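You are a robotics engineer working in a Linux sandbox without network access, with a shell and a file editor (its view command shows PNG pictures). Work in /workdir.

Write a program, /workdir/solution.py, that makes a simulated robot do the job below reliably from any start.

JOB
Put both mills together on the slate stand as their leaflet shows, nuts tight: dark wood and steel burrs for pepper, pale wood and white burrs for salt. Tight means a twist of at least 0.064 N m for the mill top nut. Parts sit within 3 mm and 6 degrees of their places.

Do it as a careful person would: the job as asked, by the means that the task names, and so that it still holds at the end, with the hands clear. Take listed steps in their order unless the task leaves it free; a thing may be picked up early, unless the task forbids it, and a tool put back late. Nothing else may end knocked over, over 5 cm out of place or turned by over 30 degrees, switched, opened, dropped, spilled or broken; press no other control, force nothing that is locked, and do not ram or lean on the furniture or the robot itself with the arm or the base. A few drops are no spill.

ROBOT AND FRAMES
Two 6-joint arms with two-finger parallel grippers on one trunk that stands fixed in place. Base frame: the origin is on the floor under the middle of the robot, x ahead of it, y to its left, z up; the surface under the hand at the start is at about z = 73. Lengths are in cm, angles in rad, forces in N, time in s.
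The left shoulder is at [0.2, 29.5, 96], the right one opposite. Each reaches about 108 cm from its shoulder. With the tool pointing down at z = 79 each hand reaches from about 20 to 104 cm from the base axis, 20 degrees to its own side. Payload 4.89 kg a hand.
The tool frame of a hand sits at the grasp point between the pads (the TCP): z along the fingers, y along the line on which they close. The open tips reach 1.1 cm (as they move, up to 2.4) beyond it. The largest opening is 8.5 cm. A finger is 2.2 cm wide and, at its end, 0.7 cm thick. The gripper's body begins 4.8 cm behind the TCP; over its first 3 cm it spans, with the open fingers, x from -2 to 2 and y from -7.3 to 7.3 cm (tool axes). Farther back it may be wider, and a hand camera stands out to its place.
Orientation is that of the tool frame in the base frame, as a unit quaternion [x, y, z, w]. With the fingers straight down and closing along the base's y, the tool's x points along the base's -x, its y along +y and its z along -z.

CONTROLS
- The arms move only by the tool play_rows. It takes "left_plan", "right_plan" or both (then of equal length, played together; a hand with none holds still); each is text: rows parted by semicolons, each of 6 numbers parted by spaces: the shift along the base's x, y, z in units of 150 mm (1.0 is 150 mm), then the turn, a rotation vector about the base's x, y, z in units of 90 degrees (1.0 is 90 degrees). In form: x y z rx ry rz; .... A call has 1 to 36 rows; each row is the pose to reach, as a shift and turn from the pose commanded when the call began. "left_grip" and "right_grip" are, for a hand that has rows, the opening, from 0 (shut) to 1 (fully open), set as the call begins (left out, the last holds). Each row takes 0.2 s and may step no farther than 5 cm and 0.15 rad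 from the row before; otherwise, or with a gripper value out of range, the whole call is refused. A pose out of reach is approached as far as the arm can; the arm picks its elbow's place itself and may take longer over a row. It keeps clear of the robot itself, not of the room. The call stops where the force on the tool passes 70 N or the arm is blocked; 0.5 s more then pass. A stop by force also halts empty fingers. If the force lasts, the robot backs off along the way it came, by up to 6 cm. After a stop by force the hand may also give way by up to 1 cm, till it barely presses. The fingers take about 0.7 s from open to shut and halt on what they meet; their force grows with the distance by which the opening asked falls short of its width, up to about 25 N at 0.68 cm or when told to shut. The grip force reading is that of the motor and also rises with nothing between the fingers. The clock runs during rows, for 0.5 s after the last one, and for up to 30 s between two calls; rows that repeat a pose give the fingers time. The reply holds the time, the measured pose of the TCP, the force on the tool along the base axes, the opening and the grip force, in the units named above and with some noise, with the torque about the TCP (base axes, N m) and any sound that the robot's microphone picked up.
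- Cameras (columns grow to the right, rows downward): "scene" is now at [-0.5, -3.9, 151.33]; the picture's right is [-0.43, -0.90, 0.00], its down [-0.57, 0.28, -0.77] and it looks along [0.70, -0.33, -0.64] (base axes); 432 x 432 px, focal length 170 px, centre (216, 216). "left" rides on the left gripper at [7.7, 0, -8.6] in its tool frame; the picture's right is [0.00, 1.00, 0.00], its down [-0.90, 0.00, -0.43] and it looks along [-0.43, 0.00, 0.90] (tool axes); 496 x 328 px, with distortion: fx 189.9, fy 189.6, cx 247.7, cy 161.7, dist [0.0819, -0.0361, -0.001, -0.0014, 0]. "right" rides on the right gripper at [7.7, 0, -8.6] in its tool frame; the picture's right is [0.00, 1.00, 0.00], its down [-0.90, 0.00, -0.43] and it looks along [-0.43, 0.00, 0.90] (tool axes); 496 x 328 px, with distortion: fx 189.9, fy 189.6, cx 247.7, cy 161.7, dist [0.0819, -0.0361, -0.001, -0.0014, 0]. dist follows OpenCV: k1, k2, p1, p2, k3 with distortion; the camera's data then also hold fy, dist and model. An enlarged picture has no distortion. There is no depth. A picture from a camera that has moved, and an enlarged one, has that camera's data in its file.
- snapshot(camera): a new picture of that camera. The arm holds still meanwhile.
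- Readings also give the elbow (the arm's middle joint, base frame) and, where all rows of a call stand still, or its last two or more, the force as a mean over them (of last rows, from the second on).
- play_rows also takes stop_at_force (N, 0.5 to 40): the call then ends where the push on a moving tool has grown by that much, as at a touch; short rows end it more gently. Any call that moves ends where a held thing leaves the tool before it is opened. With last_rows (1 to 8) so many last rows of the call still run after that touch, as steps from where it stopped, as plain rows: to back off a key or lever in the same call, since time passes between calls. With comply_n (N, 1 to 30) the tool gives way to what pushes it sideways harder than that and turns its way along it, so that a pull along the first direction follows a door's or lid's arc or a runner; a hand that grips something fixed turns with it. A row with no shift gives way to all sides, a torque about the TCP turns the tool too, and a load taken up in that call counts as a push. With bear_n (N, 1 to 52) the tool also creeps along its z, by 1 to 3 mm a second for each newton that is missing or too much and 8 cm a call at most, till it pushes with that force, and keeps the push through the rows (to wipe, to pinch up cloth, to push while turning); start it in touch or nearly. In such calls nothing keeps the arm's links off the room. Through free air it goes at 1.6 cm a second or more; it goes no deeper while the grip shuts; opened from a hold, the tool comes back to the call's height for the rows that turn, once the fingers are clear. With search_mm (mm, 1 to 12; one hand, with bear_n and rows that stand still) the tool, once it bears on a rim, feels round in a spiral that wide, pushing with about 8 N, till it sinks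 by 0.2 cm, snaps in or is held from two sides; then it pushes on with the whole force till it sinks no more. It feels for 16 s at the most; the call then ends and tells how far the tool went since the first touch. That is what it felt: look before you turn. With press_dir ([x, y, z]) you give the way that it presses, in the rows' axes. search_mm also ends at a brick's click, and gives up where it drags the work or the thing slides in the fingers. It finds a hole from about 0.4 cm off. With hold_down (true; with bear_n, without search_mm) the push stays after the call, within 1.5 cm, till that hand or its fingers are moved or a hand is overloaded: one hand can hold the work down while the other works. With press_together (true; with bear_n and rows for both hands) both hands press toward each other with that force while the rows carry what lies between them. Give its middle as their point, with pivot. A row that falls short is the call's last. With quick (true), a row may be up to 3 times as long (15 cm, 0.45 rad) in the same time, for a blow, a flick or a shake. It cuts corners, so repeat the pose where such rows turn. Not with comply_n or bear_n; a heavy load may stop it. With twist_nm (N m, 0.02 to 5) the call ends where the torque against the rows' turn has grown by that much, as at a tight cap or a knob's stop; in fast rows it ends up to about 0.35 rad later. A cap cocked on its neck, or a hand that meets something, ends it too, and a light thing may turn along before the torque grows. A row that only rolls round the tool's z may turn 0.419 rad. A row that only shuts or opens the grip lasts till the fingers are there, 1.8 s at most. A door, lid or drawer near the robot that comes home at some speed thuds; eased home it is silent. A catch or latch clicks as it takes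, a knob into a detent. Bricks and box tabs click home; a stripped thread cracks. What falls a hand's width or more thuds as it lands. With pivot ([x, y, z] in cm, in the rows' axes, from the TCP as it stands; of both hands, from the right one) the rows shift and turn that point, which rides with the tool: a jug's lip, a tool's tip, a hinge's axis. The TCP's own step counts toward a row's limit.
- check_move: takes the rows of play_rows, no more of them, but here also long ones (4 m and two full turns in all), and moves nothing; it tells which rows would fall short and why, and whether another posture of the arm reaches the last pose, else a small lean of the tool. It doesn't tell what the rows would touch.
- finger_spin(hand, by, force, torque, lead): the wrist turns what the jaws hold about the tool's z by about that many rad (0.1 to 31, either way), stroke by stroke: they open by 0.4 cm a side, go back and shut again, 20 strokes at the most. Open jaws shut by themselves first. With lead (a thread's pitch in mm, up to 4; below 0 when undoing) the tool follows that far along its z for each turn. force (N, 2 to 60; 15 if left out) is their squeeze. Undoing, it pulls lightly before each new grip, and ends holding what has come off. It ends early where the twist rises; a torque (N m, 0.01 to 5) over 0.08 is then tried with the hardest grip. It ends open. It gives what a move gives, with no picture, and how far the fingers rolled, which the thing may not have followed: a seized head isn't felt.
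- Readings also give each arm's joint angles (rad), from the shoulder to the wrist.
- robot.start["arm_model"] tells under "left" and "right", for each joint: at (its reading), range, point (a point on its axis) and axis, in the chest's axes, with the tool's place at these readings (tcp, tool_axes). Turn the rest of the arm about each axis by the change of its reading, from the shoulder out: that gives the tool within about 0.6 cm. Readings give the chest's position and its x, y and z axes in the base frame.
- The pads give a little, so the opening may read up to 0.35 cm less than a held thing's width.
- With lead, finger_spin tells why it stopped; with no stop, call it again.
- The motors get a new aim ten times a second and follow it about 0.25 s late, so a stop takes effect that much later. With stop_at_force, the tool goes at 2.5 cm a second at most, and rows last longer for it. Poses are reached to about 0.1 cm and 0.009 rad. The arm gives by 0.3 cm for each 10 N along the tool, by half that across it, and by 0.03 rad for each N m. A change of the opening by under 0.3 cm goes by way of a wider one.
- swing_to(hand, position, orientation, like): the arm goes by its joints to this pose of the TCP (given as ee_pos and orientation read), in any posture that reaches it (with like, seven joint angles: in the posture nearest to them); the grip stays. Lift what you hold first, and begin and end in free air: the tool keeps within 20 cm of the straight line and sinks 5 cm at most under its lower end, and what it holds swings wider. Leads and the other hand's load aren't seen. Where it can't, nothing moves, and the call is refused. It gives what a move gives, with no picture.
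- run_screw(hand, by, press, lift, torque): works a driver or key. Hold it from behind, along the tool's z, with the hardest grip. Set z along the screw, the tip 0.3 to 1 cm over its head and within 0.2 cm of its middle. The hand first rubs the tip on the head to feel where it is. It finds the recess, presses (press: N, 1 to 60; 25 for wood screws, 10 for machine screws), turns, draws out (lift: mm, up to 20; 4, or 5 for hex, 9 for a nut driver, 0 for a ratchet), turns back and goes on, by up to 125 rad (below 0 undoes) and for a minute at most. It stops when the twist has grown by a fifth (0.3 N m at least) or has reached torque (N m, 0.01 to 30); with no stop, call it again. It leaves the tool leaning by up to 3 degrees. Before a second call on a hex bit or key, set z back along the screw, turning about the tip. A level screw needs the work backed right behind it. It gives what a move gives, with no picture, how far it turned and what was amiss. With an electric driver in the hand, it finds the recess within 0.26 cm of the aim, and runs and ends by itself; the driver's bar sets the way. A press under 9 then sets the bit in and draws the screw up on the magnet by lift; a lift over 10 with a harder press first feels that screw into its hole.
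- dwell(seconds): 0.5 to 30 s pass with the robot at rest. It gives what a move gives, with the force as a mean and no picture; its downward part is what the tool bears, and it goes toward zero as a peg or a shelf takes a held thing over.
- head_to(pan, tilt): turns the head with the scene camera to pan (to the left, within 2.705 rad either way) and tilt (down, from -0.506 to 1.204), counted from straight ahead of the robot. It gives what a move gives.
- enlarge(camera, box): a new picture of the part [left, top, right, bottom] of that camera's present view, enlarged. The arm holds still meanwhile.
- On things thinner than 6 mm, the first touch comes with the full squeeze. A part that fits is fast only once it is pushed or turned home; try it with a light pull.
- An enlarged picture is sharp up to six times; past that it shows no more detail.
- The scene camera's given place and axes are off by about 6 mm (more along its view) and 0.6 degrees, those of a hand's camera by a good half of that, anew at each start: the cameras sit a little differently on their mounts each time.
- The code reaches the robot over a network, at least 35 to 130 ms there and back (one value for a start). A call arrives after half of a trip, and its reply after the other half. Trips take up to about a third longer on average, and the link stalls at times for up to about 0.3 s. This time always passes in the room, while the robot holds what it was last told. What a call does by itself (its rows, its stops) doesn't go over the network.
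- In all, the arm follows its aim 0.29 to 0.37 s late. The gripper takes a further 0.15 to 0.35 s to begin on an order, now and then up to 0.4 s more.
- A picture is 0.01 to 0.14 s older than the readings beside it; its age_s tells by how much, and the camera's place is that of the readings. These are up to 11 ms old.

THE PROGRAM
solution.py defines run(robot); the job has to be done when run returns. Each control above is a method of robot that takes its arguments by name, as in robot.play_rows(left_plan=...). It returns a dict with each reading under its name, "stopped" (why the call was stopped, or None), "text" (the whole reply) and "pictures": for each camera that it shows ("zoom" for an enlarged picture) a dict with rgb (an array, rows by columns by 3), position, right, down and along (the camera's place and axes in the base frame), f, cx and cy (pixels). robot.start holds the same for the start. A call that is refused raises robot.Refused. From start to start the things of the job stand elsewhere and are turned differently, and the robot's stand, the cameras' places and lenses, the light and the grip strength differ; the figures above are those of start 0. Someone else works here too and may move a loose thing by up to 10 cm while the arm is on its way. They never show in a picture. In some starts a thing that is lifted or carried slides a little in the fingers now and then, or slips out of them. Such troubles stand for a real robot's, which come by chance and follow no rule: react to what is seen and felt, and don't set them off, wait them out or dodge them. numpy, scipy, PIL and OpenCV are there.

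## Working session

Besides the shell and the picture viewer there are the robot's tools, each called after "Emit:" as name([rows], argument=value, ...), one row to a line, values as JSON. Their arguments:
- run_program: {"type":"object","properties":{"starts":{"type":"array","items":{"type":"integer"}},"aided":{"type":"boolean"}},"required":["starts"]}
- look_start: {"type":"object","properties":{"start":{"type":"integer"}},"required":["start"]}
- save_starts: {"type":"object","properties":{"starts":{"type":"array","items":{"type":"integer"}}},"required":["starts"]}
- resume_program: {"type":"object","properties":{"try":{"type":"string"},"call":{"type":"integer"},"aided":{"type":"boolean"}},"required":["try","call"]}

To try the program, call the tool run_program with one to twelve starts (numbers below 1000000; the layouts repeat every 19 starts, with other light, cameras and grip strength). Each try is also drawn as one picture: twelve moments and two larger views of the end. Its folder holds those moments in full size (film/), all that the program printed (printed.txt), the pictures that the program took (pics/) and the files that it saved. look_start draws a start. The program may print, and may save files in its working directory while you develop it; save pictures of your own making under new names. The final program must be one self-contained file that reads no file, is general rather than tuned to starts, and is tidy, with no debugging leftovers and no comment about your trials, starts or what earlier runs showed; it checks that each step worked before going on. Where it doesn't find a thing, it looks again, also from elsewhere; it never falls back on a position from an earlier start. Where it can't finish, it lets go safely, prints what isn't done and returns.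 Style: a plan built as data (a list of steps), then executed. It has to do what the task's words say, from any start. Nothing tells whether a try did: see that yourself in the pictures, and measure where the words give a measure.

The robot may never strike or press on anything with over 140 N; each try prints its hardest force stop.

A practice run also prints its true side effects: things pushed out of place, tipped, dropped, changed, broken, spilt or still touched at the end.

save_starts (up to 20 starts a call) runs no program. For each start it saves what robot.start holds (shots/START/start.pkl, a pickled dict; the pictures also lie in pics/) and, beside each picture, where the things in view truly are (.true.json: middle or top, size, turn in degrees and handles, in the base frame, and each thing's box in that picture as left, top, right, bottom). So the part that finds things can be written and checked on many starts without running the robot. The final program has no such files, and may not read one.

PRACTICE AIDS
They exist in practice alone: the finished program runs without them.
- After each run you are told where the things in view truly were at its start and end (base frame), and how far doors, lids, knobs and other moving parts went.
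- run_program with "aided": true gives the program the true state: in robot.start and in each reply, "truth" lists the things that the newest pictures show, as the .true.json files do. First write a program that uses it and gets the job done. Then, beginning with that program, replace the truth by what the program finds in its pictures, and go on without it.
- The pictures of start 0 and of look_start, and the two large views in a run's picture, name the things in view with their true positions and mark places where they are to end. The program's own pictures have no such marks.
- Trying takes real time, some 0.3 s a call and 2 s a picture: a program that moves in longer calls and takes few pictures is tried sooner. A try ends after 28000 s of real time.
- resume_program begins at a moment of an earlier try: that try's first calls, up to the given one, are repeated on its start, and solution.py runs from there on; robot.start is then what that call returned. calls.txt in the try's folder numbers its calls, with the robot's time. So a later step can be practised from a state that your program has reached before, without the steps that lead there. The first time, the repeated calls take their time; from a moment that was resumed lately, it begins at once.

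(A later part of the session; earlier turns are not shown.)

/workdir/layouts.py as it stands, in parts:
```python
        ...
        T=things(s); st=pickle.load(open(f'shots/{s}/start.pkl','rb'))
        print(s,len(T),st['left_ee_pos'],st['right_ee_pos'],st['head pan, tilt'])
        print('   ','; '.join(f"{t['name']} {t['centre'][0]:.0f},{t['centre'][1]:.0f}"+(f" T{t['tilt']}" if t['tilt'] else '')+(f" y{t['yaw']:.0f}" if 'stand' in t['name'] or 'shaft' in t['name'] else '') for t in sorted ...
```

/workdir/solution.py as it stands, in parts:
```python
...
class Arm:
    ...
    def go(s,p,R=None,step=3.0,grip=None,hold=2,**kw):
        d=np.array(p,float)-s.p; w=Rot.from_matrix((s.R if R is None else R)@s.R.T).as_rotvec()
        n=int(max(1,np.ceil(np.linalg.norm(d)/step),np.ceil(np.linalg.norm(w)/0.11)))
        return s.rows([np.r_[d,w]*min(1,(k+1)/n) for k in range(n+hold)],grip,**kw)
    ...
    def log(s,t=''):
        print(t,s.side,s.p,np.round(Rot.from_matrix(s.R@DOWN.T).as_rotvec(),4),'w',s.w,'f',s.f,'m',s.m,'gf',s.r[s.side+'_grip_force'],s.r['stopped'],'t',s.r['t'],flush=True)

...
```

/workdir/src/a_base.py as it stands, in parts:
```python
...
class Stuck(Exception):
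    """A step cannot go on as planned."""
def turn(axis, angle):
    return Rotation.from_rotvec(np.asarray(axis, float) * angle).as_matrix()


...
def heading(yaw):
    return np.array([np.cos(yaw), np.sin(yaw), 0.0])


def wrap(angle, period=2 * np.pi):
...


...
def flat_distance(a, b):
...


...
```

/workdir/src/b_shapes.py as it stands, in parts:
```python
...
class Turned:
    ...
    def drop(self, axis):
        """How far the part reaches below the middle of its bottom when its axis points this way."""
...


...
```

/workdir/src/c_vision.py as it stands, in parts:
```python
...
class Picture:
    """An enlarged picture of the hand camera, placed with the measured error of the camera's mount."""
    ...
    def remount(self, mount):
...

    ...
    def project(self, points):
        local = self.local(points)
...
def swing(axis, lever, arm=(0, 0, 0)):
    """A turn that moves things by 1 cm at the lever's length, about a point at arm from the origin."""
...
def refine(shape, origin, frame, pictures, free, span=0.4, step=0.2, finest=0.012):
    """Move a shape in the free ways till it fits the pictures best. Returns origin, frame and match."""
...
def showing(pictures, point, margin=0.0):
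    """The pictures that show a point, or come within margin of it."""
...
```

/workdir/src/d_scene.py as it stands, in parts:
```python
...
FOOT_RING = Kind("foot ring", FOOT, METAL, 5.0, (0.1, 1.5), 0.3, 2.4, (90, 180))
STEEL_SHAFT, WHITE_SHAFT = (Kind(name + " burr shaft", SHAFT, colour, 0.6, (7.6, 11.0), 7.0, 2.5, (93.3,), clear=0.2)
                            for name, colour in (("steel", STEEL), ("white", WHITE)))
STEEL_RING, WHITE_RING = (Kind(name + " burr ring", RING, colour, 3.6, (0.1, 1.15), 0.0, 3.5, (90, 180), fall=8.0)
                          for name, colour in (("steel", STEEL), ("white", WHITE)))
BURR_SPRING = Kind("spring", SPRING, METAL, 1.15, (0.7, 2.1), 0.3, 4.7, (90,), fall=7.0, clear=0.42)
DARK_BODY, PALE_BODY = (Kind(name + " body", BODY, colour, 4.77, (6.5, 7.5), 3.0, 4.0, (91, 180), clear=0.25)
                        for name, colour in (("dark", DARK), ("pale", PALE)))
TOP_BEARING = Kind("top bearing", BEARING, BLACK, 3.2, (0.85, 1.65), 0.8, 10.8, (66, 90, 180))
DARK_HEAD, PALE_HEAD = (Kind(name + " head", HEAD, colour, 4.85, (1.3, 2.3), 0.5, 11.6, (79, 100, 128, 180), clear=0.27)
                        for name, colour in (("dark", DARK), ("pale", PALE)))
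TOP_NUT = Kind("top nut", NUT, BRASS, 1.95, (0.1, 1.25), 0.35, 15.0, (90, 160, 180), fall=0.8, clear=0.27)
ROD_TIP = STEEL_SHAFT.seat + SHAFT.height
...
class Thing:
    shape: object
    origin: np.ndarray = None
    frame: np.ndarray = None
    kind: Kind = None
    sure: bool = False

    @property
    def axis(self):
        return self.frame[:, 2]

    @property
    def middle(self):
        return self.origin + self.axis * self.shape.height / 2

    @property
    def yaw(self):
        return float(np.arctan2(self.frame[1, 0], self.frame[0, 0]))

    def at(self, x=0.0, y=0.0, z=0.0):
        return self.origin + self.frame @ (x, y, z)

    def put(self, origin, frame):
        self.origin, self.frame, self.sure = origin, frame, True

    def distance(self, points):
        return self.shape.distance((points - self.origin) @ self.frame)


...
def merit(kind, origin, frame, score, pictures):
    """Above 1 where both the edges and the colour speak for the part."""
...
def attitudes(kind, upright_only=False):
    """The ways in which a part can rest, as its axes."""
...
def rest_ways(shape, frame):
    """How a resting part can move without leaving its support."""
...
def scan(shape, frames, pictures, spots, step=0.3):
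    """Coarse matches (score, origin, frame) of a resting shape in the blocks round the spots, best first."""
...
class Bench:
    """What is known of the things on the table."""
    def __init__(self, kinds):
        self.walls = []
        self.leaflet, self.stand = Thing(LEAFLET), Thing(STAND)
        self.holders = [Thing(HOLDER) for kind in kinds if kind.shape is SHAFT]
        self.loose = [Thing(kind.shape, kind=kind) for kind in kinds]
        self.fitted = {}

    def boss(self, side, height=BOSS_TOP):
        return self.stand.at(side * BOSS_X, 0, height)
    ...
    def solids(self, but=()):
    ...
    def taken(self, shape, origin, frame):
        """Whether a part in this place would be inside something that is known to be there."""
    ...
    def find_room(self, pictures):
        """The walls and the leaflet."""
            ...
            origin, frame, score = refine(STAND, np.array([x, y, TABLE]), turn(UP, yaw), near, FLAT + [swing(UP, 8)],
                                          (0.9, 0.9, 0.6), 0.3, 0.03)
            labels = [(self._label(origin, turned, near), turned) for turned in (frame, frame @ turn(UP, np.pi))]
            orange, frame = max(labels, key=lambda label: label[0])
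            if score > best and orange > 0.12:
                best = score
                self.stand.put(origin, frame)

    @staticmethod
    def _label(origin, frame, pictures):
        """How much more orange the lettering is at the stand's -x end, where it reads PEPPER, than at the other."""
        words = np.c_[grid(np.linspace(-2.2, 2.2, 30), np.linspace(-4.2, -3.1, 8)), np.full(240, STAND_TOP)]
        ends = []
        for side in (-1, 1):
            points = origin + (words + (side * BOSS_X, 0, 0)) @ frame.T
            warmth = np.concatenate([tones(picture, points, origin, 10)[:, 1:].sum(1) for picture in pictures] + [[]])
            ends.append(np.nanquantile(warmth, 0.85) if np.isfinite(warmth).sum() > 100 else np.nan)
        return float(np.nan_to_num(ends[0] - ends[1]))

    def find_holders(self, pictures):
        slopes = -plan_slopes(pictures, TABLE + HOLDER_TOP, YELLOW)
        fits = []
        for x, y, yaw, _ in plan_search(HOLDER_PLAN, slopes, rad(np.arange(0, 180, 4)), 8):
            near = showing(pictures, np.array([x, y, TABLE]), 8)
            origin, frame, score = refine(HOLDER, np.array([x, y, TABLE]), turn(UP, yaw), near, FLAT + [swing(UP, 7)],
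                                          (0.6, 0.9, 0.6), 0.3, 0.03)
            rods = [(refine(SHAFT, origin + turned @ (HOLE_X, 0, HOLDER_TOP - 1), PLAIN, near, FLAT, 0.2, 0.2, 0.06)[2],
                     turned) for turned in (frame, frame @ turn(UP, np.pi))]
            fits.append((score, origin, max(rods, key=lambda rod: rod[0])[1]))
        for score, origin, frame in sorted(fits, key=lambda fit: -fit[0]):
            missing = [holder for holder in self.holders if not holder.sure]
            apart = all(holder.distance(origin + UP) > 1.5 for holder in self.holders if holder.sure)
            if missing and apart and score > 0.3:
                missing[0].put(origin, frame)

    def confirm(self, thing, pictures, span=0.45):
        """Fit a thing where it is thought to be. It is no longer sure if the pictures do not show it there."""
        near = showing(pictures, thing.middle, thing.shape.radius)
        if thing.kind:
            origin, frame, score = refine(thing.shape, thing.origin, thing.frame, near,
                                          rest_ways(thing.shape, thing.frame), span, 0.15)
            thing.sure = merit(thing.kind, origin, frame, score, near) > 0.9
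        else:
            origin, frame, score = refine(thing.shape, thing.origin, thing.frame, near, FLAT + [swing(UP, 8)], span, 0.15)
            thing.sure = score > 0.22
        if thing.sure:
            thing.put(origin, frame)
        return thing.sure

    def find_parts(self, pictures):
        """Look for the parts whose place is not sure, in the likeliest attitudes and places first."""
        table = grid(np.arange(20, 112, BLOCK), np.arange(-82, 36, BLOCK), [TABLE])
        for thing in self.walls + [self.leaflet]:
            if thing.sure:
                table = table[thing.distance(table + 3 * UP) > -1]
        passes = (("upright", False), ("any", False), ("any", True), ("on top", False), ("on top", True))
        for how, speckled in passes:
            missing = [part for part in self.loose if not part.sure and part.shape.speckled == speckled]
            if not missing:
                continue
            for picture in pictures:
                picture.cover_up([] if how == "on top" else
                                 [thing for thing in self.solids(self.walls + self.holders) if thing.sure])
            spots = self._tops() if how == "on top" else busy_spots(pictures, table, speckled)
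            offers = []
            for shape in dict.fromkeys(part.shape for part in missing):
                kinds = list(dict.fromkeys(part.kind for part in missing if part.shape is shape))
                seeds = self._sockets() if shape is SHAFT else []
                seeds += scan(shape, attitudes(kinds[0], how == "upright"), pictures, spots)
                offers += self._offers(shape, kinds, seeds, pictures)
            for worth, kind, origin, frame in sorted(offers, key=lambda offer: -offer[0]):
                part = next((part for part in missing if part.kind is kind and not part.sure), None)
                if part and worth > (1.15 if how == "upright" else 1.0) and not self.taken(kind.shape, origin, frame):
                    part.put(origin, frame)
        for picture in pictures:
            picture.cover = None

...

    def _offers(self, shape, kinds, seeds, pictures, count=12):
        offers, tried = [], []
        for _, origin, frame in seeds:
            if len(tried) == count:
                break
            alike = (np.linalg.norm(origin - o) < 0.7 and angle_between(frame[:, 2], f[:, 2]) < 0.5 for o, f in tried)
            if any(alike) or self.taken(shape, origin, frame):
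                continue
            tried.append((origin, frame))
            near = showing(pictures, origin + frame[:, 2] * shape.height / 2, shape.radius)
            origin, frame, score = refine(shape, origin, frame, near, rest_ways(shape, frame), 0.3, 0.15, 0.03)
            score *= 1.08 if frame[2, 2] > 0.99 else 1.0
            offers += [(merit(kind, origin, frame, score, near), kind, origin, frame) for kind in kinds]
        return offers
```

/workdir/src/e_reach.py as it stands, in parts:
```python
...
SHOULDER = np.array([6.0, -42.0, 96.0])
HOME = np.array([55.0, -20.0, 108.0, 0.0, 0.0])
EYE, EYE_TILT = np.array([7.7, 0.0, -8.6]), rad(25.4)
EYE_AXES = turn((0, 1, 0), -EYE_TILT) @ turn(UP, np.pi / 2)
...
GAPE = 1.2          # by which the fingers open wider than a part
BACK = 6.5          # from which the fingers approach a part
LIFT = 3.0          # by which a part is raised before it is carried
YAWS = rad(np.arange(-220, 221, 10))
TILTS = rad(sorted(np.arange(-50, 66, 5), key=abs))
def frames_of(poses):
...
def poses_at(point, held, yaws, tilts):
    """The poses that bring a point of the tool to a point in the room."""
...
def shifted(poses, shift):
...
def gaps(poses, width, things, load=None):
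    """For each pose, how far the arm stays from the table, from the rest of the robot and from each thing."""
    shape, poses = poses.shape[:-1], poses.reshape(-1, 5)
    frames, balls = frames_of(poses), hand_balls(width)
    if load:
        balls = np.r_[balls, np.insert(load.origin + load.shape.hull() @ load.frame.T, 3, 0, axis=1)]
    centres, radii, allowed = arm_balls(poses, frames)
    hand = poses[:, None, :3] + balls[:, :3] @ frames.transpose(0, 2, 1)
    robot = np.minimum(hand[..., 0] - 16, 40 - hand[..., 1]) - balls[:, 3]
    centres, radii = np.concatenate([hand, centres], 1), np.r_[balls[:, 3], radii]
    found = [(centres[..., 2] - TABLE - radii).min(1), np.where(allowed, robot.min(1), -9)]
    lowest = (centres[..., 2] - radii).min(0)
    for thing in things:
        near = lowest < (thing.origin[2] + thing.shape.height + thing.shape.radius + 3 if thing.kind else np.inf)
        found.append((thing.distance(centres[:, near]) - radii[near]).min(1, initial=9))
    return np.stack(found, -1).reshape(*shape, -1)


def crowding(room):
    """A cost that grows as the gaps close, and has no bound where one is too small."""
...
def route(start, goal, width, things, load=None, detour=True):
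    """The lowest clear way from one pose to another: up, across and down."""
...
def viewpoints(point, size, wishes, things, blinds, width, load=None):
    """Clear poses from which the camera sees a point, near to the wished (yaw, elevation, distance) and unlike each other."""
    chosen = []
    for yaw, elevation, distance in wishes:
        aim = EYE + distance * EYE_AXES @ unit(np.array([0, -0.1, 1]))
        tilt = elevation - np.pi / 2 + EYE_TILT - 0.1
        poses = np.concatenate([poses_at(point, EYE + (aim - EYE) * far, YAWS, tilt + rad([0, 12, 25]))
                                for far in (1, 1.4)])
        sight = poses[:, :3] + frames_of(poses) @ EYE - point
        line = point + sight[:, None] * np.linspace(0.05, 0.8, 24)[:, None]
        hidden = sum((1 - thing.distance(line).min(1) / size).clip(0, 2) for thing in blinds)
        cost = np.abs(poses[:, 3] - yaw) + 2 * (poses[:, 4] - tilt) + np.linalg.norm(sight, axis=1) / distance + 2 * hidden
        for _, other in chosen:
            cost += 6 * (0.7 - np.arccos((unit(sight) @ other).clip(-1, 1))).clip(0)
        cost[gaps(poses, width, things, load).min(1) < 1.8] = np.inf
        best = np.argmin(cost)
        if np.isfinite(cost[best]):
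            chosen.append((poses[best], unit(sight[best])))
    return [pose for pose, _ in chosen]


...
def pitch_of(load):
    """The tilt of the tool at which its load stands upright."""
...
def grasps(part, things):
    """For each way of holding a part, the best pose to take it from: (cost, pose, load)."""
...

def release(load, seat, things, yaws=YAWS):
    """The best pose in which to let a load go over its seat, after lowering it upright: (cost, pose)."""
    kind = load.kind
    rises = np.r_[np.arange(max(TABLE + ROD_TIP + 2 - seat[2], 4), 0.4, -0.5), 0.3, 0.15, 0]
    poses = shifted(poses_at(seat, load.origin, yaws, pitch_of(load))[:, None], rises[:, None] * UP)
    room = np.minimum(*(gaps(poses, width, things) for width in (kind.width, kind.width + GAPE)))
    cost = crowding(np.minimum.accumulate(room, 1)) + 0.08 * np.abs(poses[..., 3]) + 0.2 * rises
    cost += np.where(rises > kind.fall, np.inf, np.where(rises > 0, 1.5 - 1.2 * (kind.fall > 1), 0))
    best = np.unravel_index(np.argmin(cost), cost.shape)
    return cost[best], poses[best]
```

```bash
cd /workdir && python - <<'E'
s=open('src/e_reach.py').read()
s=s.replace('''    lowest = (centres[..., 2] - radii).min(0)
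    for thing in things:
        near = lowest < (thing.origin[2] + thing.shape.height + thing.shape.radius + 3 if thing.kind else np.inf)
''','''    low, high = centres.min(0), centres.max(0)
    for thing in things:
        apart = np.linalg.norm(thing.middle.clip(low, high) - thing.middle, axis=1) - radii
        near = apart < (np.hypot(thing.shape.radius, thing.shape.height / 2) + 2 if thing.kind else np.inf)
''')
s=s.replace("YAWS = rad(np.arange(-220, 221, 10))","YAWS = rad(np.arange(-220, 221, 5))")
s=s.replace("def release(load, seat, things, yaws=YAWS):","def release(load, seat, things, yaws=YAWS[::3]):")
s=s.replace("far, YAWS, tilt","far, YAWS[::2], tilt")
s+='''

def setting_down(load, spot, things):
    """The best pose in which to put a load on the table, as near to upright as the hand allows: (cost, pose)."""
    lean = rad(load.kind.rests[0]) if load.shape is SHAFT else 0.0
    poses = poses_at(spot, load.middle, YAWS[::3], TILTS)
    axes = frames_of(poses) @ load.axis
    poses[:, 2] += [load.shape.drop(axis) + axis[2] * load.shape.height / 2 for axis in axes]
    lift = shifted(poses[:, None], np.linspace(0, LIFT, 3)[:, None] * UP)
    room = np.minimum(*(gaps(lift, width, things) for width in (load.kind.width, load.kind.width + GAPE)))
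    cost = crowding(room.min(1)) + 0.08 * np.abs(poses[:, 3]) + 4 * np.abs(np.arccos(axes[:, 2].clip(-1, 1)) - lean)
    best = np.argmin(cost)
    return cost[best], poses[best]
'''
open('src/e_reach.py','w').write(s)

s=open('src/d_scene.py').read()
s=s.replace('''    sure: bool = False

    @property
    def axis''','''    sure: bool = False    # the pictures show it at this place
    exact: bool = False   # and it has been looked at from nearby

    @property
    def axis''')
s=s.replace('''    def put(self, origin, frame):
        self.origin, self.frame, self.sure = origin, frame, True
''','''    def put(self, origin, frame, exact=False):
        self.origin, self.frame, self.sure, self.exact = origin, frame, True, exact

    def lose(self):
        self.origin, self.frame, self.sure, self.exact = None, None, False, False
''')
a=s.index("    def confirm(self"); b=s.index("    def find_parts")
s=s[:a]+'''    @staticmethod
    def stays(thing, pictures, slack):
        """Whether the pictures show a thing within slack of where it is thought to be."""
        near = showing(pictures, thing.middle, thing.shape.radius)
        ways = rest_ways(thing.shape, thing.frame) if thing.kind else FLAT + [swing(UP, 8)]
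        origin, frame, score = refine(thing.shape, thing.origin, thing.frame, near, ways, 0.45, 0.15, 0.03)
        worth = merit(thing.kind, origin, frame, score, near) if thing.kind else score / 0.25
        moved = origin + frame[:, 2] * thing.shape.height / 2 - thing.middle
        return worth > 0.8 and np.linalg.norm(moved) < slack

    def inspect(self, part, pictures):
        """Settle from close pictures whether a part is there and how it lies."""
        kind, middle, seeds = part.kind, part.middle, [(1.0, part.origin, part.frame)]
        support = np.r_[middle[:2], part.origin[2] - part.shape.drop(part.axis)]
        part.lose()
        if kind.shape is not SHAFT or seeds[0][2][2, 2] < 0.99:
            seeds += scan(kind.shape, attitudes(kind), pictures, [support])
        worth, _, origin, frame = max(self._offers(kind.shape, [kind], seeds, pictures, 5, 0.01),
                                      key=lambda offer: offer[0], default=(0, None, None, None))
        if worth > 1.0:
            part.put(origin, frame, exact=True)
        else:
            self.refuted.append((kind, middle))

'''+s[b:]
s=s.replace("        self.fitted = {}\n","        self.fitted = {}\n        self.refuted = []\n")
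s=s.replace("def find_parts(self, pictures):","def find_parts(self, pictures, least=1.0):")
s=s.replace('''                if part and worth > (1.15 if how == "upright" else 1.0) and not self.taken(kind.shape, origin, frame):
                    part.put(origin, frame)''','''                middle = origin + frame[:, 2] * kind.shape.height / 2
                refuted = any(kind is other and np.linalg.norm(middle - place) < 1 for other, place in self.refuted)
                needed = least * (1.0 if how == "any" else 1.15)
                if part and worth > needed and not refuted and not self.taken(kind.shape, origin, frame):
                    part.put(origin, frame)''')
s=s.replace("def _offers(self, shape, kinds, seeds, pictures, count=12):","def _offers(self, shape, kinds, seeds, pictures, count=12, finest=0.03):")
s=s.replace("rest_ways(shape, frame), 0.3, 0.15, 0.03)\n            score *=","rest_ways(shape, frame), 0.3, 0.15, finest)\n            score *=")
open('src/d_scene.py','w').write(s)
E
cat > src/f_hand.py <<'E'


# ---------------------------------------------------------------- the right hand

class Slipped(Stuck):
    """The held part has left the fingers."""


def row(shift, spin=(0, 0, 0)):
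    return " ".join(f"{value:.5f}" for value in np.r_[np.divide(shift, 15), np.divide(spin, np.pi / 2)])


class Hand:
    """The right arm: its readings, its moves and its camera."""

    def __init__(self, robot):
        self.robot = robot
        self.load = None
        self.mount = np.zeros(6)
        self.read(robot.start)

    def read(self, reply):
        self.place = np.array(reply["right_ee_pos"], float)
        self.frame = Rotation.from_quat(reply["right_orientation"]).as_matrix()
        self.width = reply["right_width"]
        self.stopped = reply["stopped"]
        joints = reply["right_joint angles"]
        about = joints[0] - joints[-1]
        yaw = about + wrap(np.arctan2(-self.frame[0, 1], self.frame[1, 1]) - about)
        self.pose = np.r_[self.place, yaw, np.arctan2(self.frame[2, 0], -self.frame[2, 2])]
        return reply

    def holds(self, kind):
        return -0.45 < self.width - kind.width < 0.3

    def carried(self):
        """The load in the room's axes."""
        return Thing(self.load.shape, self.place + self.frame @ self.load.origin, self.frame @ self.load.frame,
                     self.load.kind)

    def play(self, poses, **options):
        spins = Rotation.from_matrix(frames_of(poses) @ self.frame.T).as_rotvec()
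        rows = "; ".join(row(pose[:3] - self.place, spin) for pose, spin in zip(poses, spins))
        self.read(self.robot.play_rows(right_plan=rows, **options))
        if self.load and ("left the tool" in (self.stopped or "") or not self.holds(self.load.kind)):
            name, self.load = self.load.kind.name, None
            raise Slipped(f"the {name} slipped out of the fingers")

    def move(self, goal):
        """Go straight through free air, easing in and out."""
        start, change = self.pose, goal - self.pose
        size = max(np.linalg.norm(change[:3]) / (1.8 if self.load else 2.8), np.linalg.norm(change[3:]) / 0.085)
        calls = int(np.ceil(size / 30))
        for call in range(calls if size > 0.06 else 0):
            steps = np.linspace(0, 1, int(size / calls) + 4)[1:]
            shares = (call + np.r_[steps * steps * (3 - 2 * steps), 1, 1]) / calls
            self.play(start + shares[:, None] * change)
            if self.stopped:
                raise Stuck(f"a move was cut short ({self.stopped})")
        if np.linalg.norm((self.pose - goal) * (1, 1, 1, 15, 15)) > 1:
            raise Stuck("the arm did not reach its pose")

    def aim(self, goal, point=np.zeros(3)):
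        """Bring a point of the tool as exactly as the arm can to where this pose has it."""
        wanted = goal[:3] + frames_of(goal) @ point
        for attempt in range(7):
            miss = wanted - self.place - self.frame @ point
            if np.hypot(*miss[:2]) < 0.035 + 0.006 * attempt and abs(miss[2]) < 0.15:
                break
            self.play(np.array([goal] * 3))

    def feel(self, goal, force, step=0.25):
        """Go slowly straight on, up to a touch. Tells whether there was one."""
        start, change = self.pose, goal - self.pose
        count = int(np.linalg.norm(change * (1, 1, 1, 10, 10)) / step) + 1
        poses = start + np.linspace(0, 1, count + 1)[1:, None] * change
        for first in range(0, count, 34):
            these = poses[first:first + 34]
            self.play(np.r_[these, these[-1:]], stop_at_force=force)
            if self.stopped:
                return True
        return False

    def grip(self, width):
        """Set the opening. Whatever was held is let go."""
        self.load = None
        self.read(self.robot.play_rows(right_plan=row((0, 0, 0)), right_grip=float(np.clip(width / 8.5, 0, 1))))

    def enlarge(self, box):
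        return Picture(self.robot.enlarge(camera="right", box=box)["pictures"]["zoom"], self.mount)

    def picture(self, point, size):
        """An enlarged picture that shows everything within size of a point."""
        x, y, depth = ((point - self.place) @ self.frame - EYE) @ EYE_AXES
        whole = np.array([496, 328])
        half = np.clip(190 * size / depth, 27.4, 160) * whole / whole[1]
        middle = np.clip(whole / 2 + 190 * np.array([x, y]) / depth - (0, 2), half, whole - half)
        return self.enlarge([int(round(value)) for value in np.r_[middle - half, middle + half]])
E
cat > src/g_job.py <<'E'


# ---------------------------------------------------------------- the job

MILLS = {
    "pepper": (-1, [FOOT_RING, STEEL_SHAFT, STEEL_RING, BURR_SPRING, DARK_BODY, TOP_BEARING, DARK_HEAD, TOP_NUT]),
    "salt": (1, [FOOT_RING, WHITE_SHAFT, WHITE_RING, BURR_SPRING, PALE_BODY, TOP_BEARING, PALE_HEAD, TOP_NUT]),
}
LEFT_PARK = np.array([40.0, 52.0, 108.0])
TILES = [[u, v, u + 156, v + 103] for v in (0, 85) for u in (22, 170, 318)]
ROUNDS = [  # poses (x, y, z, yaw and tilt in degrees) from which the table is searched, round after round
    [(42, -30, 111, 0, 0), (60, -30, 111, 0, 0), (78, -30, 111, 0, -10), (78, -2, 111, 0, -10), (60, -2, 111, 0, 0),
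     (42, -2, 111, 0, 0)],
    [(38, -16, 107, 0, 8), (52, -38, 107, -70, 0), (74, -34, 108, -55, 0), (70, -16, 107, 0, 0), (72, 6, 107, 60, 0),
     (50, 6, 107, 80, 0)],
]
TWIST = 0.1


class Job:
    def __init__(self, robot):
        self.robot = robot
        self.hand = Hand(robot)
        self.bench = Bench([kind for _, kinds in MILLS.values() for kind in kinds])
        self.bench.fitted = {side: [] for side, _ in MILLS.values()}
        self.pictures = []

    # ------------------------------------------------ moving and looking

    def travel(self, goal):
        hand = self.hand
        for corner in route(hand.pose, goal, hand.width, self.bench.solids(), hand.load):
            hand.move(corner)

    def tour(self, point, size, wishes, subjects):
        """Visit poses that show a point; the subjects are not taken to hide it."""
        hand, things = self.hand, self.bench.solids()
        bearing = np.arctan2(*(point - SHOULDER)[1::-1])
        wishes = [(bearing + rad(yaw), rad(elevation), distance) for yaw, elevation, distance in wishes]
        blinds = [thing for thing in things if all(flat_distance(thing.origin, s.origin) > 0.5 for s in subjects)]
        poses = viewpoints(point, size, wishes, things, blinds, hand.width, hand.load)
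        if len(poses) < 2:
            raise Stuck("there is no room for a close look")
        for pose in sorted(poses, key=lambda pose: pose[3], reverse=bool(hand.pose[3] > np.mean(poses, 0)[3])):
            self.travel(pose)
            yield

    def photograph_table(self, stations):
        if not self.hand.load:
            self.hand.grip(8.5)
        self.pictures = []
        for x, y, z, yaw, tilt in stations:
            self.travel(np.array([x, y, z, rad(yaw), rad(tilt)]))
            self.pictures += [self.hand.enlarge(box) for box in TILES]

    def examine(self, part):
        point, size = part.middle, max(part.shape.radius, part.shape.height / 2)
        views = self.tour(point, size, [(40, 50, 18 + size), (-40, 50, 18 + size)], [part])
        self.bench.inspect(part, [self.hand.picture(point, size + 2) for _ in views])

    def search(self, kind=None):
        """Find out again where everything is, at least the next part of this kind."""
        bench = self.bench
        for stations in ROUNDS + ROUNDS:
            if not self.pictures:
                self.photograph_table(stations)
                for thing in bench.loose + bench.holders:
                    if thing.sure and not bench.stays(thing, self.pictures, 0.3):
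                        thing.lose()
            if not all(holder.sure for holder in bench.holders):
                bench.find_holders(self.pictures)
            bench.refuted = []
            for least in (1.0, 0.8, 0.6):
                bench.find_parts(self.pictures, least)
                while rough := [part for part in bench.loose if part.sure and not part.exact]:
                    self.examine(min(rough, key=lambda part: flat_distance(part.origin, self.hand.place)))
            self.pictures = []
            if all(part.sure for part in bench.loose):
                return
        if kind and not any(part.sure and part.kind is kind for part in bench.loose):
            raise Stuck(f"the {kind.name} is nowhere to be seen")

    # ------------------------------------------------ taking and putting

    def choose(self, kind, seat):
        """The part of a kind that goes to its seat most easily, and the grasp for it: (part, pose, load)."""
        things = self.bench.solids()
        options = [(cost, part, pose, load) for part in self.bench.loose if part.sure and part.kind is kind
                   for cost, pose, load in grasps(part, things)]
        limit = rad(3 if kind is TOP_NUT else 75)
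        direct = sorted((option for option in options if abs(pitch_of(option[3])) < limit), key=lambda option: option[0])
        best, least = None, np.inf
        for cost, part, pose, load in direct:
            if cost + 1 < least or cost < direct[0][0] + 0.1:
                total = cost + release(load, seat, self.bench.solids([part]))[0]
                if total < least:
                    best, least = (part, pose, load), total
        return best

    def take(self, part, pose, load):
        hand, kind = self.hand, part.kind
        approach = frames_of(pose)[:, 2]
        self.travel(shifted(pose, -BACK * approach))
        hand.grip(kind.width + GAPE)
        if not self.bench.stays(part, [hand.picture(part.middle, max(part.shape.radius, part.shape.height / 2) + 1.5)], 0.3):
            part.lose()
            raise Stuck(f"the {kind.name} is no longer where it was")
        if hand.feel(shifted(pose, -0.6 * approach), 6, 0.5):
            part.lose()
            raise Stuck(f"something is in the way to the {kind.name}")
        hand.aim(shifted(pose, -0.6 * approach))
        hand.feel(pose, 6, 0.2)
        hand.grip(kind.width - (0.4 if kind is BURR_SPRING else 0.7))
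        origin, frame = part.origin, part.frame
        part.lose()
        if not hand.holds(kind):
            raise Stuck(f"the fingers missed the {kind.name}")
        hand.load = Thing(part.shape, (origin - hand.place) @ hand.frame * (1, 0, 1), hand.frame.T @ frame, kind)
        self.look_at_load("taken")
        hand.move(shifted(pose, LIFT * UP))

    def look_at_load(self, when):
        held = self.hand.carried()
        self.hand.picture(held.middle, max(held.shape.radius, held.shape.height / 2) + 0.8)

    def insert(self, side):
        hand, bench = self.hand, self.bench
        kind, seat = hand.load.kind, bench.boss(side, hand.load.kind.seat)
        yaws = YAWS[::3]
        if kind.shape is SHAFT:
            square = np.arctan2(*(frames_of(np.r_[0, 0, 0, 0, pitch_of(hand.load)]) @ hand.load.frame)[1::-1, 0])
            yaws = wrap(bench.stand.yaw - square, np.pi / 2) + np.pi / 2 * np.arange(-2, 3)
        cost, low = release(hand.load, seat, bench.solids(), yaws)
        if not np.isfinite(cost):
            raise Stuck(f"there is no room to put the {kind.name} on")
        rise = (low[:3] + frames_of(low) @ hand.load.origin - seat)[2]
        mouth = TABLE + (ROD_TIP if len(bench.fitted[side]) > 1 else 4.0 if bench.fitted[side] else BOSS_TOP) - seat[2]
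        self.travel(shifted(low, UP * (mouth + 2 - rise)))
        self.look_at_load("hover")
        hand.picture(bench.stand.at(z=STAND_TOP), 10)
        above = shifted(low, UP * (mouth + 0.4 - rise))
        hand.move(above)
        hand.aim(above, hand.load.origin)
        touched = hand.feel(shifted(low, UP * (0 if rise > 0.1 else -0.2)), 3 if kind is TOP_NUT else 5,
                            0.08 if kind is TOP_NUT else 0.2)
        left = hand.carried().origin[2] - seat[2]
        print("ins", kind.name, side, "rise", round(rise, 2), "left", round(left, 2), touched, np.degrees(low[3:]).round())
        if left > max(kind.fall, 0.45):
            hand.move(shifted(above, UP))
            raise Stuck(f"the {kind.name} does not go on")

    def let_go(self):
        hand = self.hand
        hand.grip(hand.width + GAPE)
        hand.move(shifted(hand.pose, LIFT * UP))

    def seated(self, kind, side):
        bench = self.bench
        part = Thing(kind.shape, bench.boss(side, kind.seat), bench.stand.frame, kind)
        point, size = part.middle, max(part.shape.radius, part.shape.height / 2)
        pictures = []
        for _ in self.tour(point, size, [(40, 42, 18 + size), (-40, 42, 18 + size)], [part, bench.stand]):
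            pictures.append(self.hand.picture(point, size + 1.2))
        return True

    # ------------------------------------------------ the steps

    def park_left_hand(self):
        place = np.array(self.robot.start["left_ee_pos"], float)
        count = int(np.linalg.norm(LEFT_PARK - place) / 3) + 2
        rows = [row((LEFT_PARK - place) * min(k / count, 1)) for k in range(1, count + 3)]
        reply = self.hand.read(self.robot.play_rows(left_plan="; ".join(rows)))
        if np.linalg.norm(reply["left_ee_pos"] - LEFT_PARK) > 3:
            raise Stuck("the left hand did not get out of the way")

    def find_stand(self):
        bench = self.bench
        self.hand.move(np.r_[self.hand.place[:2], ROUNDS[0][0][2], self.hand.pose[3:]])
        for stations in ROUNDS:
            self.photograph_table(stations)
            bench.find_room(self.pictures)
            bench.find_stand(self.pictures)
            if bench.stand.sure:
                return bench.find_holders(self.pictures)
        raise Stuck("the stand is nowhere to be seen")

    def measure_sockets(self):
        """Find the error of the camera's mount and the exact place of the stand from views of its two sockets."""
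        bench, sights = self.bench, []
        wishes = [(-75, 60, 30), (-35, 48, 38), (0, 85, 29), (25, 50, 36), (70, 60, 30)]
        for _ in self.tour(bench.stand.at(z=BOSS_TOP), 5, wishes, [bench.stand]):
            for side in bench.fitted:
                picture = self.hand.picture(bench.boss(side), 3)
                origin = refine(BOSS, bench.boss(side), bench.stand.frame, [picture], FLAT, 1.5, finest=0.06)[0]
                origin, _, score = refine(SOCKET, origin, bench.stand.frame, [picture], FLAT, 0.08, 0.04, 0.004)
                if score > 0.3:
                    sights.append((picture, side, picture.project(origin)[0]))

        def misses(guess):
            mount, middle, yaw = guess[:6], guess[6:9], guess[9]
            found = []
            for picture, side, pixel in sights:
                picture.remount(mount)
                place, depth = picture.project(middle + side * BOSS_X * heading(yaw))
                found += list((place - pixel) * depth / picture.f / 0.01)
            return np.r_[found, mount[:3] / 0.3, mount[3:] / 0.006, (middle[2] - TABLE - BOSS_TOP) / 0.03]

        fit = least_squares(misses, np.r_[np.zeros(6), bench.stand.at(z=BOSS_TOP), bench.stand.yaw], loss="soft_l1")
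        if (np.abs(fit.fun[:2 * len(sights)]).reshape(-1, 2).max(1) < 5).sum() < 6:
            raise Stuck("the sockets of the stand cannot be measured")
        self.hand.mount = fit.x[:6]
        bench.stand.put(np.r_[fit.x[6:8], TABLE], turn(UP, fit.x[9]), exact=True)
        for picture in self.pictures:
            picture.remount(self.hand.mount)
        for holder in bench.holders:
            holder.lose()
        bench.find_room(self.pictures)

    def fit(self, side, kind):
        bench, hand = self.bench, self.hand
        for attempt in range(6):
            try:
                if not all(part.sure for part in bench.loose if part.kind is kind):
                    self.search(kind)
                choice = self.choose(kind, bench.boss(side, kind.seat))
                if not choice:
                    raise Stuck(f"no grasp for {kind.name}")
                self.take(*choice)
                self.insert(side)
                if kind is TOP_NUT:
                    self.tighten()
                bench.loose.remove(choice[0])
                bench.fitted[side].append(kind)
                self.let_go()
                if self.seated(kind, side):
                    return
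            except Stuck as trouble:
                print(trouble)
                if hand.load:
                    raise
                self.let_go()
        raise Stuck(f"the {kind.name} could not be fitted")

    def tighten(self):
        hand = self.hand
        hand.load = None
        for _ in range(5):
            hand.read(self.robot.finger_spin(hand="right", by=25, force=25, torque=TWIST, lead=1.0))
            if hand.stopped:
                break
        print("spin", hand.stopped)

    def clear_hands(self):
        self.travel(HOME)


def make_plan():
    """The steps as (what it does, method, arguments), in the leaflet's order."""
    plan = [("move the left hand aside", Job.park_left_hand, ()),
            ("find the stand", Job.find_stand, ()),
            ("measure the stand's sockets", Job.measure_sockets, ()),
            ("find the parts", Job.search, ())]
    for layer in range(8):
        plan += [(f"fit the {kinds[layer].name} of the {mill} mill", Job.fit, (side, kinds[layer]))
                 for mill, (side, kinds) in MILLS.items()]
    return plan + [("take the hand away", Job.clear_hands, ())]


def run(robot):
    job, plan = Job(robot), make_plan()
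    for number, (what, method, arguments) in enumerate(plan):
        try:
            method(job, *arguments)
        except (Stuck, robot.Refused) as trouble:
            print(f"Could not {what}: {trouble}.")
            print("Not done:", "; ".join(step[0] for step in plan[number:]))
            return
    print("Both mills are together and their nuts are tight.")
E
cat > devtail.py <<'E'


# ================================================================ development only
import pickle as _pickle, sys as _sys, time as _time, functools as _ft, traceback as _tb, builtins as _bi
np.set_printoptions(precision=2, suppress=True, linewidth=200)
_LOG = open("log.txt", "w"); _S = dict(calls=0, t=0, stack=[], job=None, pics=[], n=0)
def _log(*a): _bi.print(f"[{_S['calls']} t{_S['t']:.0f}]", *a, file=_LOG, flush=True)
def print(*a):
    _log("PRINT", *a)
    if not str(a[0]).startswith(("ins", "spin", "dbg")): _bi.print(*[str(x)[:110] for x in a])
class _Robot:
    def __init__(s, r): s.r = r; s.start = r.start; s.Refused = r.Refused
    def __getattr__(s, name):
        def call(**k):
            rep = getattr(s.r, name)(**k); _S['calls'] += 1; _S['t'] = rep.get('t', _S['t'])
            if name == 'enlarge':
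                j = _S['job']; h = j.hand; z = rep['pictures']['zoom']
                _S['pics'].append(dict(call=_S['calls'], stack=list(_S['stack']), truth=rep.get('truth'), place=h.place, frame=h.frame, mount=h.mount, eye=z['position'],
                    load=h.load and (h.load.kind.name, h.load.origin, h.load.frame), stand=(j.bench.stand.origin, j.bench.stand.frame), width=h.width,
                    fitted={a: [k.name for k in b] for a, b in j.bench.fitted.items()}))
            elif name != 'play_rows' or rep.get('stopped') or 'right_grip' in k:
                _log('   ', name, {a: b for a, b in k.items() if 'plan' not in a}, rep['right_ee_pos'], 'w', rep['right_width'], 'gf', rep.get('right_grip_force'), 'f', rep['right_ft_force'], 'm', rep['right_moment'], (rep.get('stopped') or '')[:130], {a: b for a, b in rep.items() if a in ('fingers rolled', 'strokes')})
            if name != 'enlarge' and 'sound' in rep.get('text', ''): _log('   SOUND', [l for l in rep['text'].split('\n') if 'sound' in l])
            return rep
        return call
def _brief(a):
    if isinstance(a, Thing): return f"<{a.kind.name if a.kind else 'thing'} {None if a.origin is None else a.middle} z{0 if a.frame is None else a.axis[2]:.2f}>"
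    if isinstance(a, Kind): return a.name
    if isinstance(a, np.ndarray) and a.shape == (5,): return f"pose{a[:3]}{np.degrees(a[3:]).round()}"
    if isinstance(a, (list, tuple)): return '(' + ', '.join(_brief(x) for x in a) + ')' if len(a) < 5 else f'list{len(a)}'
    return '' if isinstance(a, (Job, Bench, Picture)) else str(a)
def _wrap(cls, name, after=None):
    f = getattr(cls, name); static = isinstance(cls.__dict__[name], staticmethod)
    def g(*a, **k):
        text = ' '.join(_brief(x) for x in a); _S['stack'].append((name, text)); t = _time.process_time()
        if cls is Job: _log(' ' * len(_S['stack']) + name, text)
        try:
            r = f(*a, **k)
            if r is not None or after: _log(' ' * len(_S['stack']) + name, text if cls is not Job else '', '->', _brief(r) if r is not None else '', after(*a) if after else '', f'cpu{_time.process_time() - t:.0f}')
            return r
        finally: _S['stack'].pop()
    setattr(cls, name, staticmethod(g) if static else g)
for _n in [n for n, f in vars(Job).items() if callable(f) and n not in ('__init__', 'travel', 'tour')]: _wrap(Job, _n)
_wrap(Bench, 'stays'); _wrap(Bench, 'inspect', lambda b, p, q: _brief(p)); _wrap(Bench, 'find_parts', lambda b, *a: [p.kind.name for p in b.loose if not p.sure])
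_wrap(Bench, 'find_room', lambda b, *a: [w.origin for w in b.walls] + [b.leaflet.origin])
_init = Job.__init__
def _init2(s, robot): _init(s, robot); _S['job'] = s
Job.__init__ = _init2
_run = run
def run(robot):
    try: _run(_Robot(robot))
    except Exception: _log(_tb.format_exc()); _bi.print(_tb.format_exc()[-600:])
    _pickle.dump(_S['pics'], open('pics.pkl', 'wb'))
E
cat > build.sh <<'E'
#!/bin/sh
# build.sh [dev [extra]]
cd /workdir; cat src/*.py > solution.py
[ "$1" = dev ] && cat devtail.py $2 >> solution.py
python -m py_compile solution.py && wc -l solution.py
E
chmod +x build.sh; ./build.sh dev
OMP_NUM_THREADS=1 python t15.py 4
```

```text
1424 solution.py
4 72 foot ring c2.2 y0 t0>y5 r0.00; foot ring c2.2 y25 t0>y5 r0.00; steel burr sha c0.7 y0 t0>y5 r0.00; white burr sha c0.7 y0 t0>y5 r0.00; steel burr rin c2.9 y0 t0>y5 r6.30; white burr rin c2.9 y0 t0>y5 r6.30; spring c3.1 y0 t0>y5 r3.60; spring c3.1 y0 t0>y5 r3.60; dark body c1.1 y0 t0>y5 r0.00; pale body c2.1 y-75 t-25>y5 r0.00; top bearing c6.3 y-90 t-45>y5 r0.30; top bearing c3.8 y40 t0>y5 r0.30; dark head c1.4 y0 t0>y5 r-0.00; pale head NONE; top nut c2.6 y5 t0>y5 r0.00; top nut c2.6 y0 t0>y5 r0.00
```

Emit:
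run_program(starts=[2,5], aided=true)

```text
start 2: the program ran to its end; ended at 2318 s after 1088 calls; force stops 0; side effects: none; picture: runs/012_start2/film.png
truly, at the start (base frame, cm): slate mill stand middle [70.8, -25.5, 74.6], turned -96.0 degrees; foot ring middle [59.9, -21.9, 73.8], turned -176.0 degrees; steel burr shaft middle [81.7, -22.3, 80.3], turned -90.0 degrees; steel burr ring middle [66.7, -5.9, 73.6], turned 51.0 degrees; burr spring middle [77.5, 4.4, 74.1], turned 151.0 degrees; pepper mill body middle [50.7, 0.6, 76.8], turned 40.0 degrees; top bearing middle [78.7, -5.3, 73.8], turned 32.0 degrees; pepper mill head middle [46.4, -9.7, 74.7], turned 54.0 degrees; foot ring middle [47.3, -23.3, 73.8], turned -11.0 degrees; ceramic burr shaft middle [81.7, -33.7, 80.3], turned -90.0 degrees; ceramic burr ring middle [70.9, -49.6, 73.6], turned -67.0 degrees; burr spring middle [80.5, -53.5, 74.1], turned 158.0 degrees; salt mill body middle [49.4, -49.2, 76.8], turned 121.0 degrees; top bearing middle [57.6, -44.9, 73.8], turned 34.0 degrees; salt mill head middle [87.1, -59.2, 74.7], turned -163.0 degrees; mill top nut middle [48.9, -15.9, 73.8], turned -9.0 degrees
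truly, at the end (base frame, cm): slate mill stand middle [70.8, -25.5, 74.6], turned -96.0 degrees; foot ring middle [71.3, -20.9, 76.2], turned -171.0 degrees; steel burr shaft middle [71.3, -20.9, 82.2], turned -103.0 degrees; steel burr ring middle [71.3, -20.9, 77.1], turned 57.0 degrees; burr spring middle [71.3, -20.9, 78.8], turned 120.0 degrees; pepper mill body middle [71.3, -20.9, 80.8], turned 44.0 degrees; top bearing middle [71.4, -21.0, 84.6], turned 41.0 degrees; pepper mill head middle [71.4, -20.9, 86.3], turned 56.0 degrees; foot ring middle [70.3, -30.1, 76.2], turned -5.0 degrees; ceramic burr shaft middle [70.3, -30.1, 82.2], turned -96.0 degrees; ceramic burr ring middle [70.3, -30.1, 77.1], turned -27.0 degrees; burr spring middle [70.2, -30.0, 78.8], turned -178.0 degrees; salt mill body middle [70.3, -30.1, 80.8], turned 99.0 degrees; top bearing middle [70.3, -30.1, 84.6], turned 39.0 degrees; salt mill head middle [70.3, -30.1, 86.3], turned -87.0 degrees; mill top nut middle [49.9, -18.1, 73.8], turned 72.0 degrees
the pale body slipped out of the fingers
the top nut slipped out of the fingers
no grasp for top nut
no grasp for top nut
no grasp for top nut
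no grasp for top nut
no grasp for top nut
Could not fit the top nut of the salt mill: the top nut could not be fitted.
Not done: fit the top nut of the salt mill; take the hand away

start 5: the program ran to its end; ended at 1737 s after 712 calls; force stops 0; side effects: none; picture: runs/012_start5/film.png
truly, at the start (base frame, cm): slate mill stand middle [56.9, -21.1, 74.6], turned -91.0 degrees; foot ring middle [49.2, 4.8, 73.8], turned -145.0 degrees; steel burr shaft middle [71.1, -17.8, 80.3], turned -82.0 degrees; steel burr ring middle [59.2, -0.2, 73.6], turned 63.0 degrees; burr spring middle [66.4, -31.0, 74.1], turned 17.0 degrees; pepper mill body middle [72.8, 4.6, 76.8], turned 43.0 degrees; top bearing middle [42.1, -18.6, 73.8], turned -5.0 degrees; pepper mill head middle [38.4, 2.1, 74.7], turned -56.0 degrees; foot ring middle [61.5, -50.2, 73.8], turned 155.0 degrees; ceramic burr shaft middle [70.9, -27.6, 80.3], turned -88.0 degrees; ceramic burr ring middle [63.1, -39.9, 73.6], turned -10.0 degrees; salt mill body middle [37.0, -47.2, 76.8], turned -18.0 degrees; top bearing middle [54.7, -45.9, 73.8], turned -9.0 degrees; salt mill head middle [31.6, -25.6, 74.7], turned 118.0 degrees; mill top nut middle [40.0, -24.4, 73.8], turned -48.0 degrees; mill top nut middle [55.5, -38.9, 73.8], turned -75.0 degrees
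truly, at the end (base frame, cm): slate mill stand middle [56.9, -21.1, 74.6], turned -91.0 degrees; foot ring middle [57.0, -16.5, 76.2], turned -141.0 degrees; steel burr shaft middle [57.1, -16.6, 82.2], turned -97.0 degrees; steel burr ring middle [57.1, -16.5, 77.1], turned 63.0 degrees; burr spring middle [57.0, -16.5, 78.8], turned 15.0 degrees; pepper mill body middle [57.1, -16.6, 80.8], turned 48.0 degrees; top bearing middle [57.2, -16.6, 84.6], turned -1.0 degrees; pepper mill head middle [57.2, -16.6, 86.3], turned -51.0 degrees; foot ring middle [56.8, -25.7, 76.2], turned -140.0 degrees; ceramic burr shaft middle [56.8, -25.7, 82.2], turned -99.0 degrees; ceramic burr ring middle [56.8, -25.8, 77.1], turned -6.0 degrees; salt mill body middle [56.8, -25.8, 80.8], turned -33.0 degrees; top bearing middle [56.8, -25.7, 84.6], turned 76.0 degrees; salt mill head middle [56.8, -25.7, 86.3], turned 122.0 degrees; mill top nut middle [57.2, -16.6, 88.8], turned -48.0 degrees; mill top nut middle [56.8, -25.7, 88.8], turned -77.0 degrees
the foot ring slipped out of the fingers
the pale body slipped out of the fingers
Both mills are together and their nuts are tight.
```

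```bash
cd /workdir; cat runs/012_start2/printed.txt | tail -5 | cut -c1-300; grep -n "PRINT\|finger_spin\|SOUND" runs/012_start2/log.txt | cut -c1-230; grep -n -B3 "slipped" runs/012_start[25]/log.txt | cut -c1-260; tail -12 runs/012_start2/log.txt | cut -c1-200; grep "inspect" runs/012_start2/log.txt | tail -1
```

```text
no grasp for top nut
no grasp for top nut
no grasp for top nut
Could not fit the top nut of the salt mill: the top nut could not be fitted.
Not done: fit the top nut of the salt mill; take the hand away
142:[361 t782] PRINT ins foot ring -1 rise 0.0 left -0.01 True [5. 0.]
158:[388 t833] PRINT ins foot ring 1 rise 0.0 left -0.0 True [5. 0.]
174:[414 t881] PRINT ins steel burr shaft -1 rise 0.0 left 0.05 True [-6.  0.]
190:[442 t932] PRINT ins white burr shaft 1 rise 0.0 left 0.03 True [-7. -0.]
274:[649 t1303] PRINT ins steel burr ring -1 rise 6.3 left 6.29 False [5. 0.]
289:[677 t1368] PRINT ins white burr ring 1 rise 5.8 left 5.82 False [ 5. -5.]
304:[716 t1450] PRINT ins spring -1 rise 3.6 left 3.57 False [ 5. -0.]
319:[749 t1522] PRINT ins spring 1 rise 1.1 left 1.12 False [  5. -25.]
335:[775 t1584] PRINT ins dark body -1 rise 0.0 left 0.01 True [ 5. -0.]
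350:[793 t1622] PRINT the pale body slipped out of the fingers
379:[873 t1770] PRINT ins pale body 1 rise 0.0 left 0.03 True [  5. -41.]
394:[899 t1830] PRINT ins top bearing -1 rise 0.3 left 0.24 False [5. 0.]
409:[921 t1880] PRINT ins top bearing 1 rise 0.3 left 0.44 False [ 5. -0.]
424:[949 t1936] PRINT ins dark head -1 rise 0.0 left -0.01 False [5. 0.]
439:[978 t1998] PRINT ins pale head 1 rise 0.0 left -0.03 False [  5. -30.]
455:[1005 t2050] PRINT ins top nut -1 rise 0.0 left 0.65 True [5. 0.]
457:[1006 t2116]     finger_spin {'hand': 'right', 'by': 25, 'force': 25, 'torque': 0.1, 'lead': 1.0} [71.32, -20.82, 91.23] w 3.09 gf 0.0 f [0.3, 0.2, -0.9] m [-0.02, -0.03, 0.0]  {'fingers rolled': 18.326, 'strokes': 7}
458:[1007 t2181]     finger_spin {'hand': 'right', 'by': 25, 'force': 25, 'torque': 0.1, 'lead': 1.0} [71.31, -20.91, 91.1] w 2.98 gf 0.0 f [-0.5, 1.0, -0.3] m [0.01, 0.02, 0.0]  {'fingers rolled': 15.708, 'strokes': 6}
459:[1008 t2217]     finger_spin {'hand': 'right', 'by': 25, 'force': 25, 'torque': 0.1, 'lead': 1.0} [71.35, -20.98, 91.09] w 3.08 gf 0.1 f [-0.6, -0.8, 0.5] m [0.03, 0.03, 0.0] the twist at the wrist rose to the torque asked for
460:[1008 t2217] PRINT spin the twist at the wrist rose to the torque asked for
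474:[1027 t2252] PRINT the top nut slipped out of the fingers
488:[1078 t2298] PRINT no grasp for top nut
492:[1080 t2303] PRINT no grasp for top nut
496:[1082 t2307] PRINT no grasp for top nut
500:[1084 t2310] PRINT no grasp for top nut
504:[1086 t2314] PRINT no grasp for top nut
507:[1088 t2318] PRINT Could not fit the top nut of the salt mill: the top nut could not be fitted.
508:[1088 t2318] PRINT Not done: fit the top nut of the salt mill; take the hand away
runs/012_start2/log.txt-347-[790 t1618]    look_at_load  taken
runs/012_start2/log.txt-348-[792 t1620]   insert  1
runs/012_start2/log.txt-349-[793 t1622]     play_rows {} [49.32, -56.24, 92.8] w 4.03 gf 0.1 f [-0.2, -0.1, 0.0] m [0.01, 0.01, -0.04] stopped in row 9 (right hand): the held thing left the tool; the commanded pose is now the measured one {}
runs/012_start2/log.txt:350:[793 t1622] PRINT the pale body slipped out of the fingers
--
runs/012_start2/log.txt-471-[1025 t2250]     play_rows {'right_grip': 0.14705882352941177} [48.96, -15.9, 75.85] w 1.96 gf 32.5 f [0.5, -0.4, -0.3] m [-0.04, 0.04, -0.03]  {}
runs/012_start2/log.txt-472-[1025 t2250]    look_at_load  taken
runs/012_start2/log.txt-473-[1027 t2252]     play_rows {} [48.78, -15.87, 78.85] w 1.24 gf 0.1 f [0.4, 0.7, 0.0] m [0.02, -0.01, -0.02] stopped in row 6 (right hand): the held thing left the tool; the commanded pose is now the measured one {}
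runs/012_start2/log.txt:474:[1027 t2252] PRINT the top nut slipped out of the fingers
--
runs/012_start5/log.txt-50-[155 t324]     play_rows {'right_grip': 0.5058823529411764} [49.17, 4.85, 75.5] w 4.98 gf 21.6 f [0.1, 0.5, 1.1] m [-0.01, 0.01, -0.02]  {}
runs/012_start5/log.txt-51-[155 t324]    look_at_load  taken
runs/012_start5/log.txt-52-[157 t326]     play_rows {} [49.19, 4.8, 78.34] w 4.28 gf 0.0 f [0.9, 0.0, -0.6] m [0.02, -0.02, -0.02] stopped in row 6 (right hand): the held thing left the tool; the commanded pose is now the measured one {}
runs/012_start5/log.txt:53:[157 t326] PRINT the foot ring slipped out of the fingers
--
runs/012_start5/log.txt-225-[470 t932]     play_rows {'right_grip': 0.47882352941176465} [37.11, -47.13, 81.13] w 4.7 gf 22.0 f [0.0, -0.2, 0.4] m [-0.04, -0.01, 0.01]  {}
runs/012_start5/log.txt-226-[470 t932]    look_at_load  taken
runs/012_start5/log.txt-227-[472 t934]     play_rows {} [37.09, -47.09, 84.16] w 4.13 gf 0.0 f [0.5, -0.1, 0.2] m [0.01, 0.01, -0.01] stopped in row 6 (right hand): the held thing left the tool; the commanded pose is now the measured one {}
runs/012_start5/log.txt:228:[472 t934] PRINT the pale body slipped out of the fingers
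[1082 t2307]   let_go 
[1083 t2308]     play_rows {'right_grip': 1.0} [49.23, -20.09, 88.83] w 8.52 gf 0.0 f [-0.3, -0.1, 0.5] m [0.0, -0.02, -0.01]  {}
[1084 t2310]   choose  top nut [ 70.26 -30.1   88.  ]
[1084 t2310] PRINT no grasp for top nut
[1084 t2310]   let_go 
[1085 t2312]     play_rows {'right_grip': 1.0} [49.18, -20.22, 91.86] w 8.52 gf 0.0 f [-1.1, -0.7, -0.3] m [-0.01, 0.02, 0.0]  {}
[1086 t2314]   choose  top nut [ 70.26 -30.1   88.  ]
[1086 t2314] PRINT no grasp for top nut
[1086 t2314]   let_go 
[1087 t2316]     play_rows {'right_grip': 1.0} [49.1, -20.13, 94.88] w 8.52 gf 0.1 f [0.5, -0.3, 0.1] m [0.01, 0.0, 0.0]  {}
[1088 t2318] PRINT Could not fit the top nut of the salt mill: the top nut could not be fitted.
[1088 t2318] PRINT Not done: fit the top nut of the salt mill; take the hand away
[1078 t2298]     inspect  <top nut [ 49.92 -18.25  73.8 ] z1.00> (, ) ->  <top nut [ 49.89 -18.12  73.8 ] z-1.00> cpu0
```

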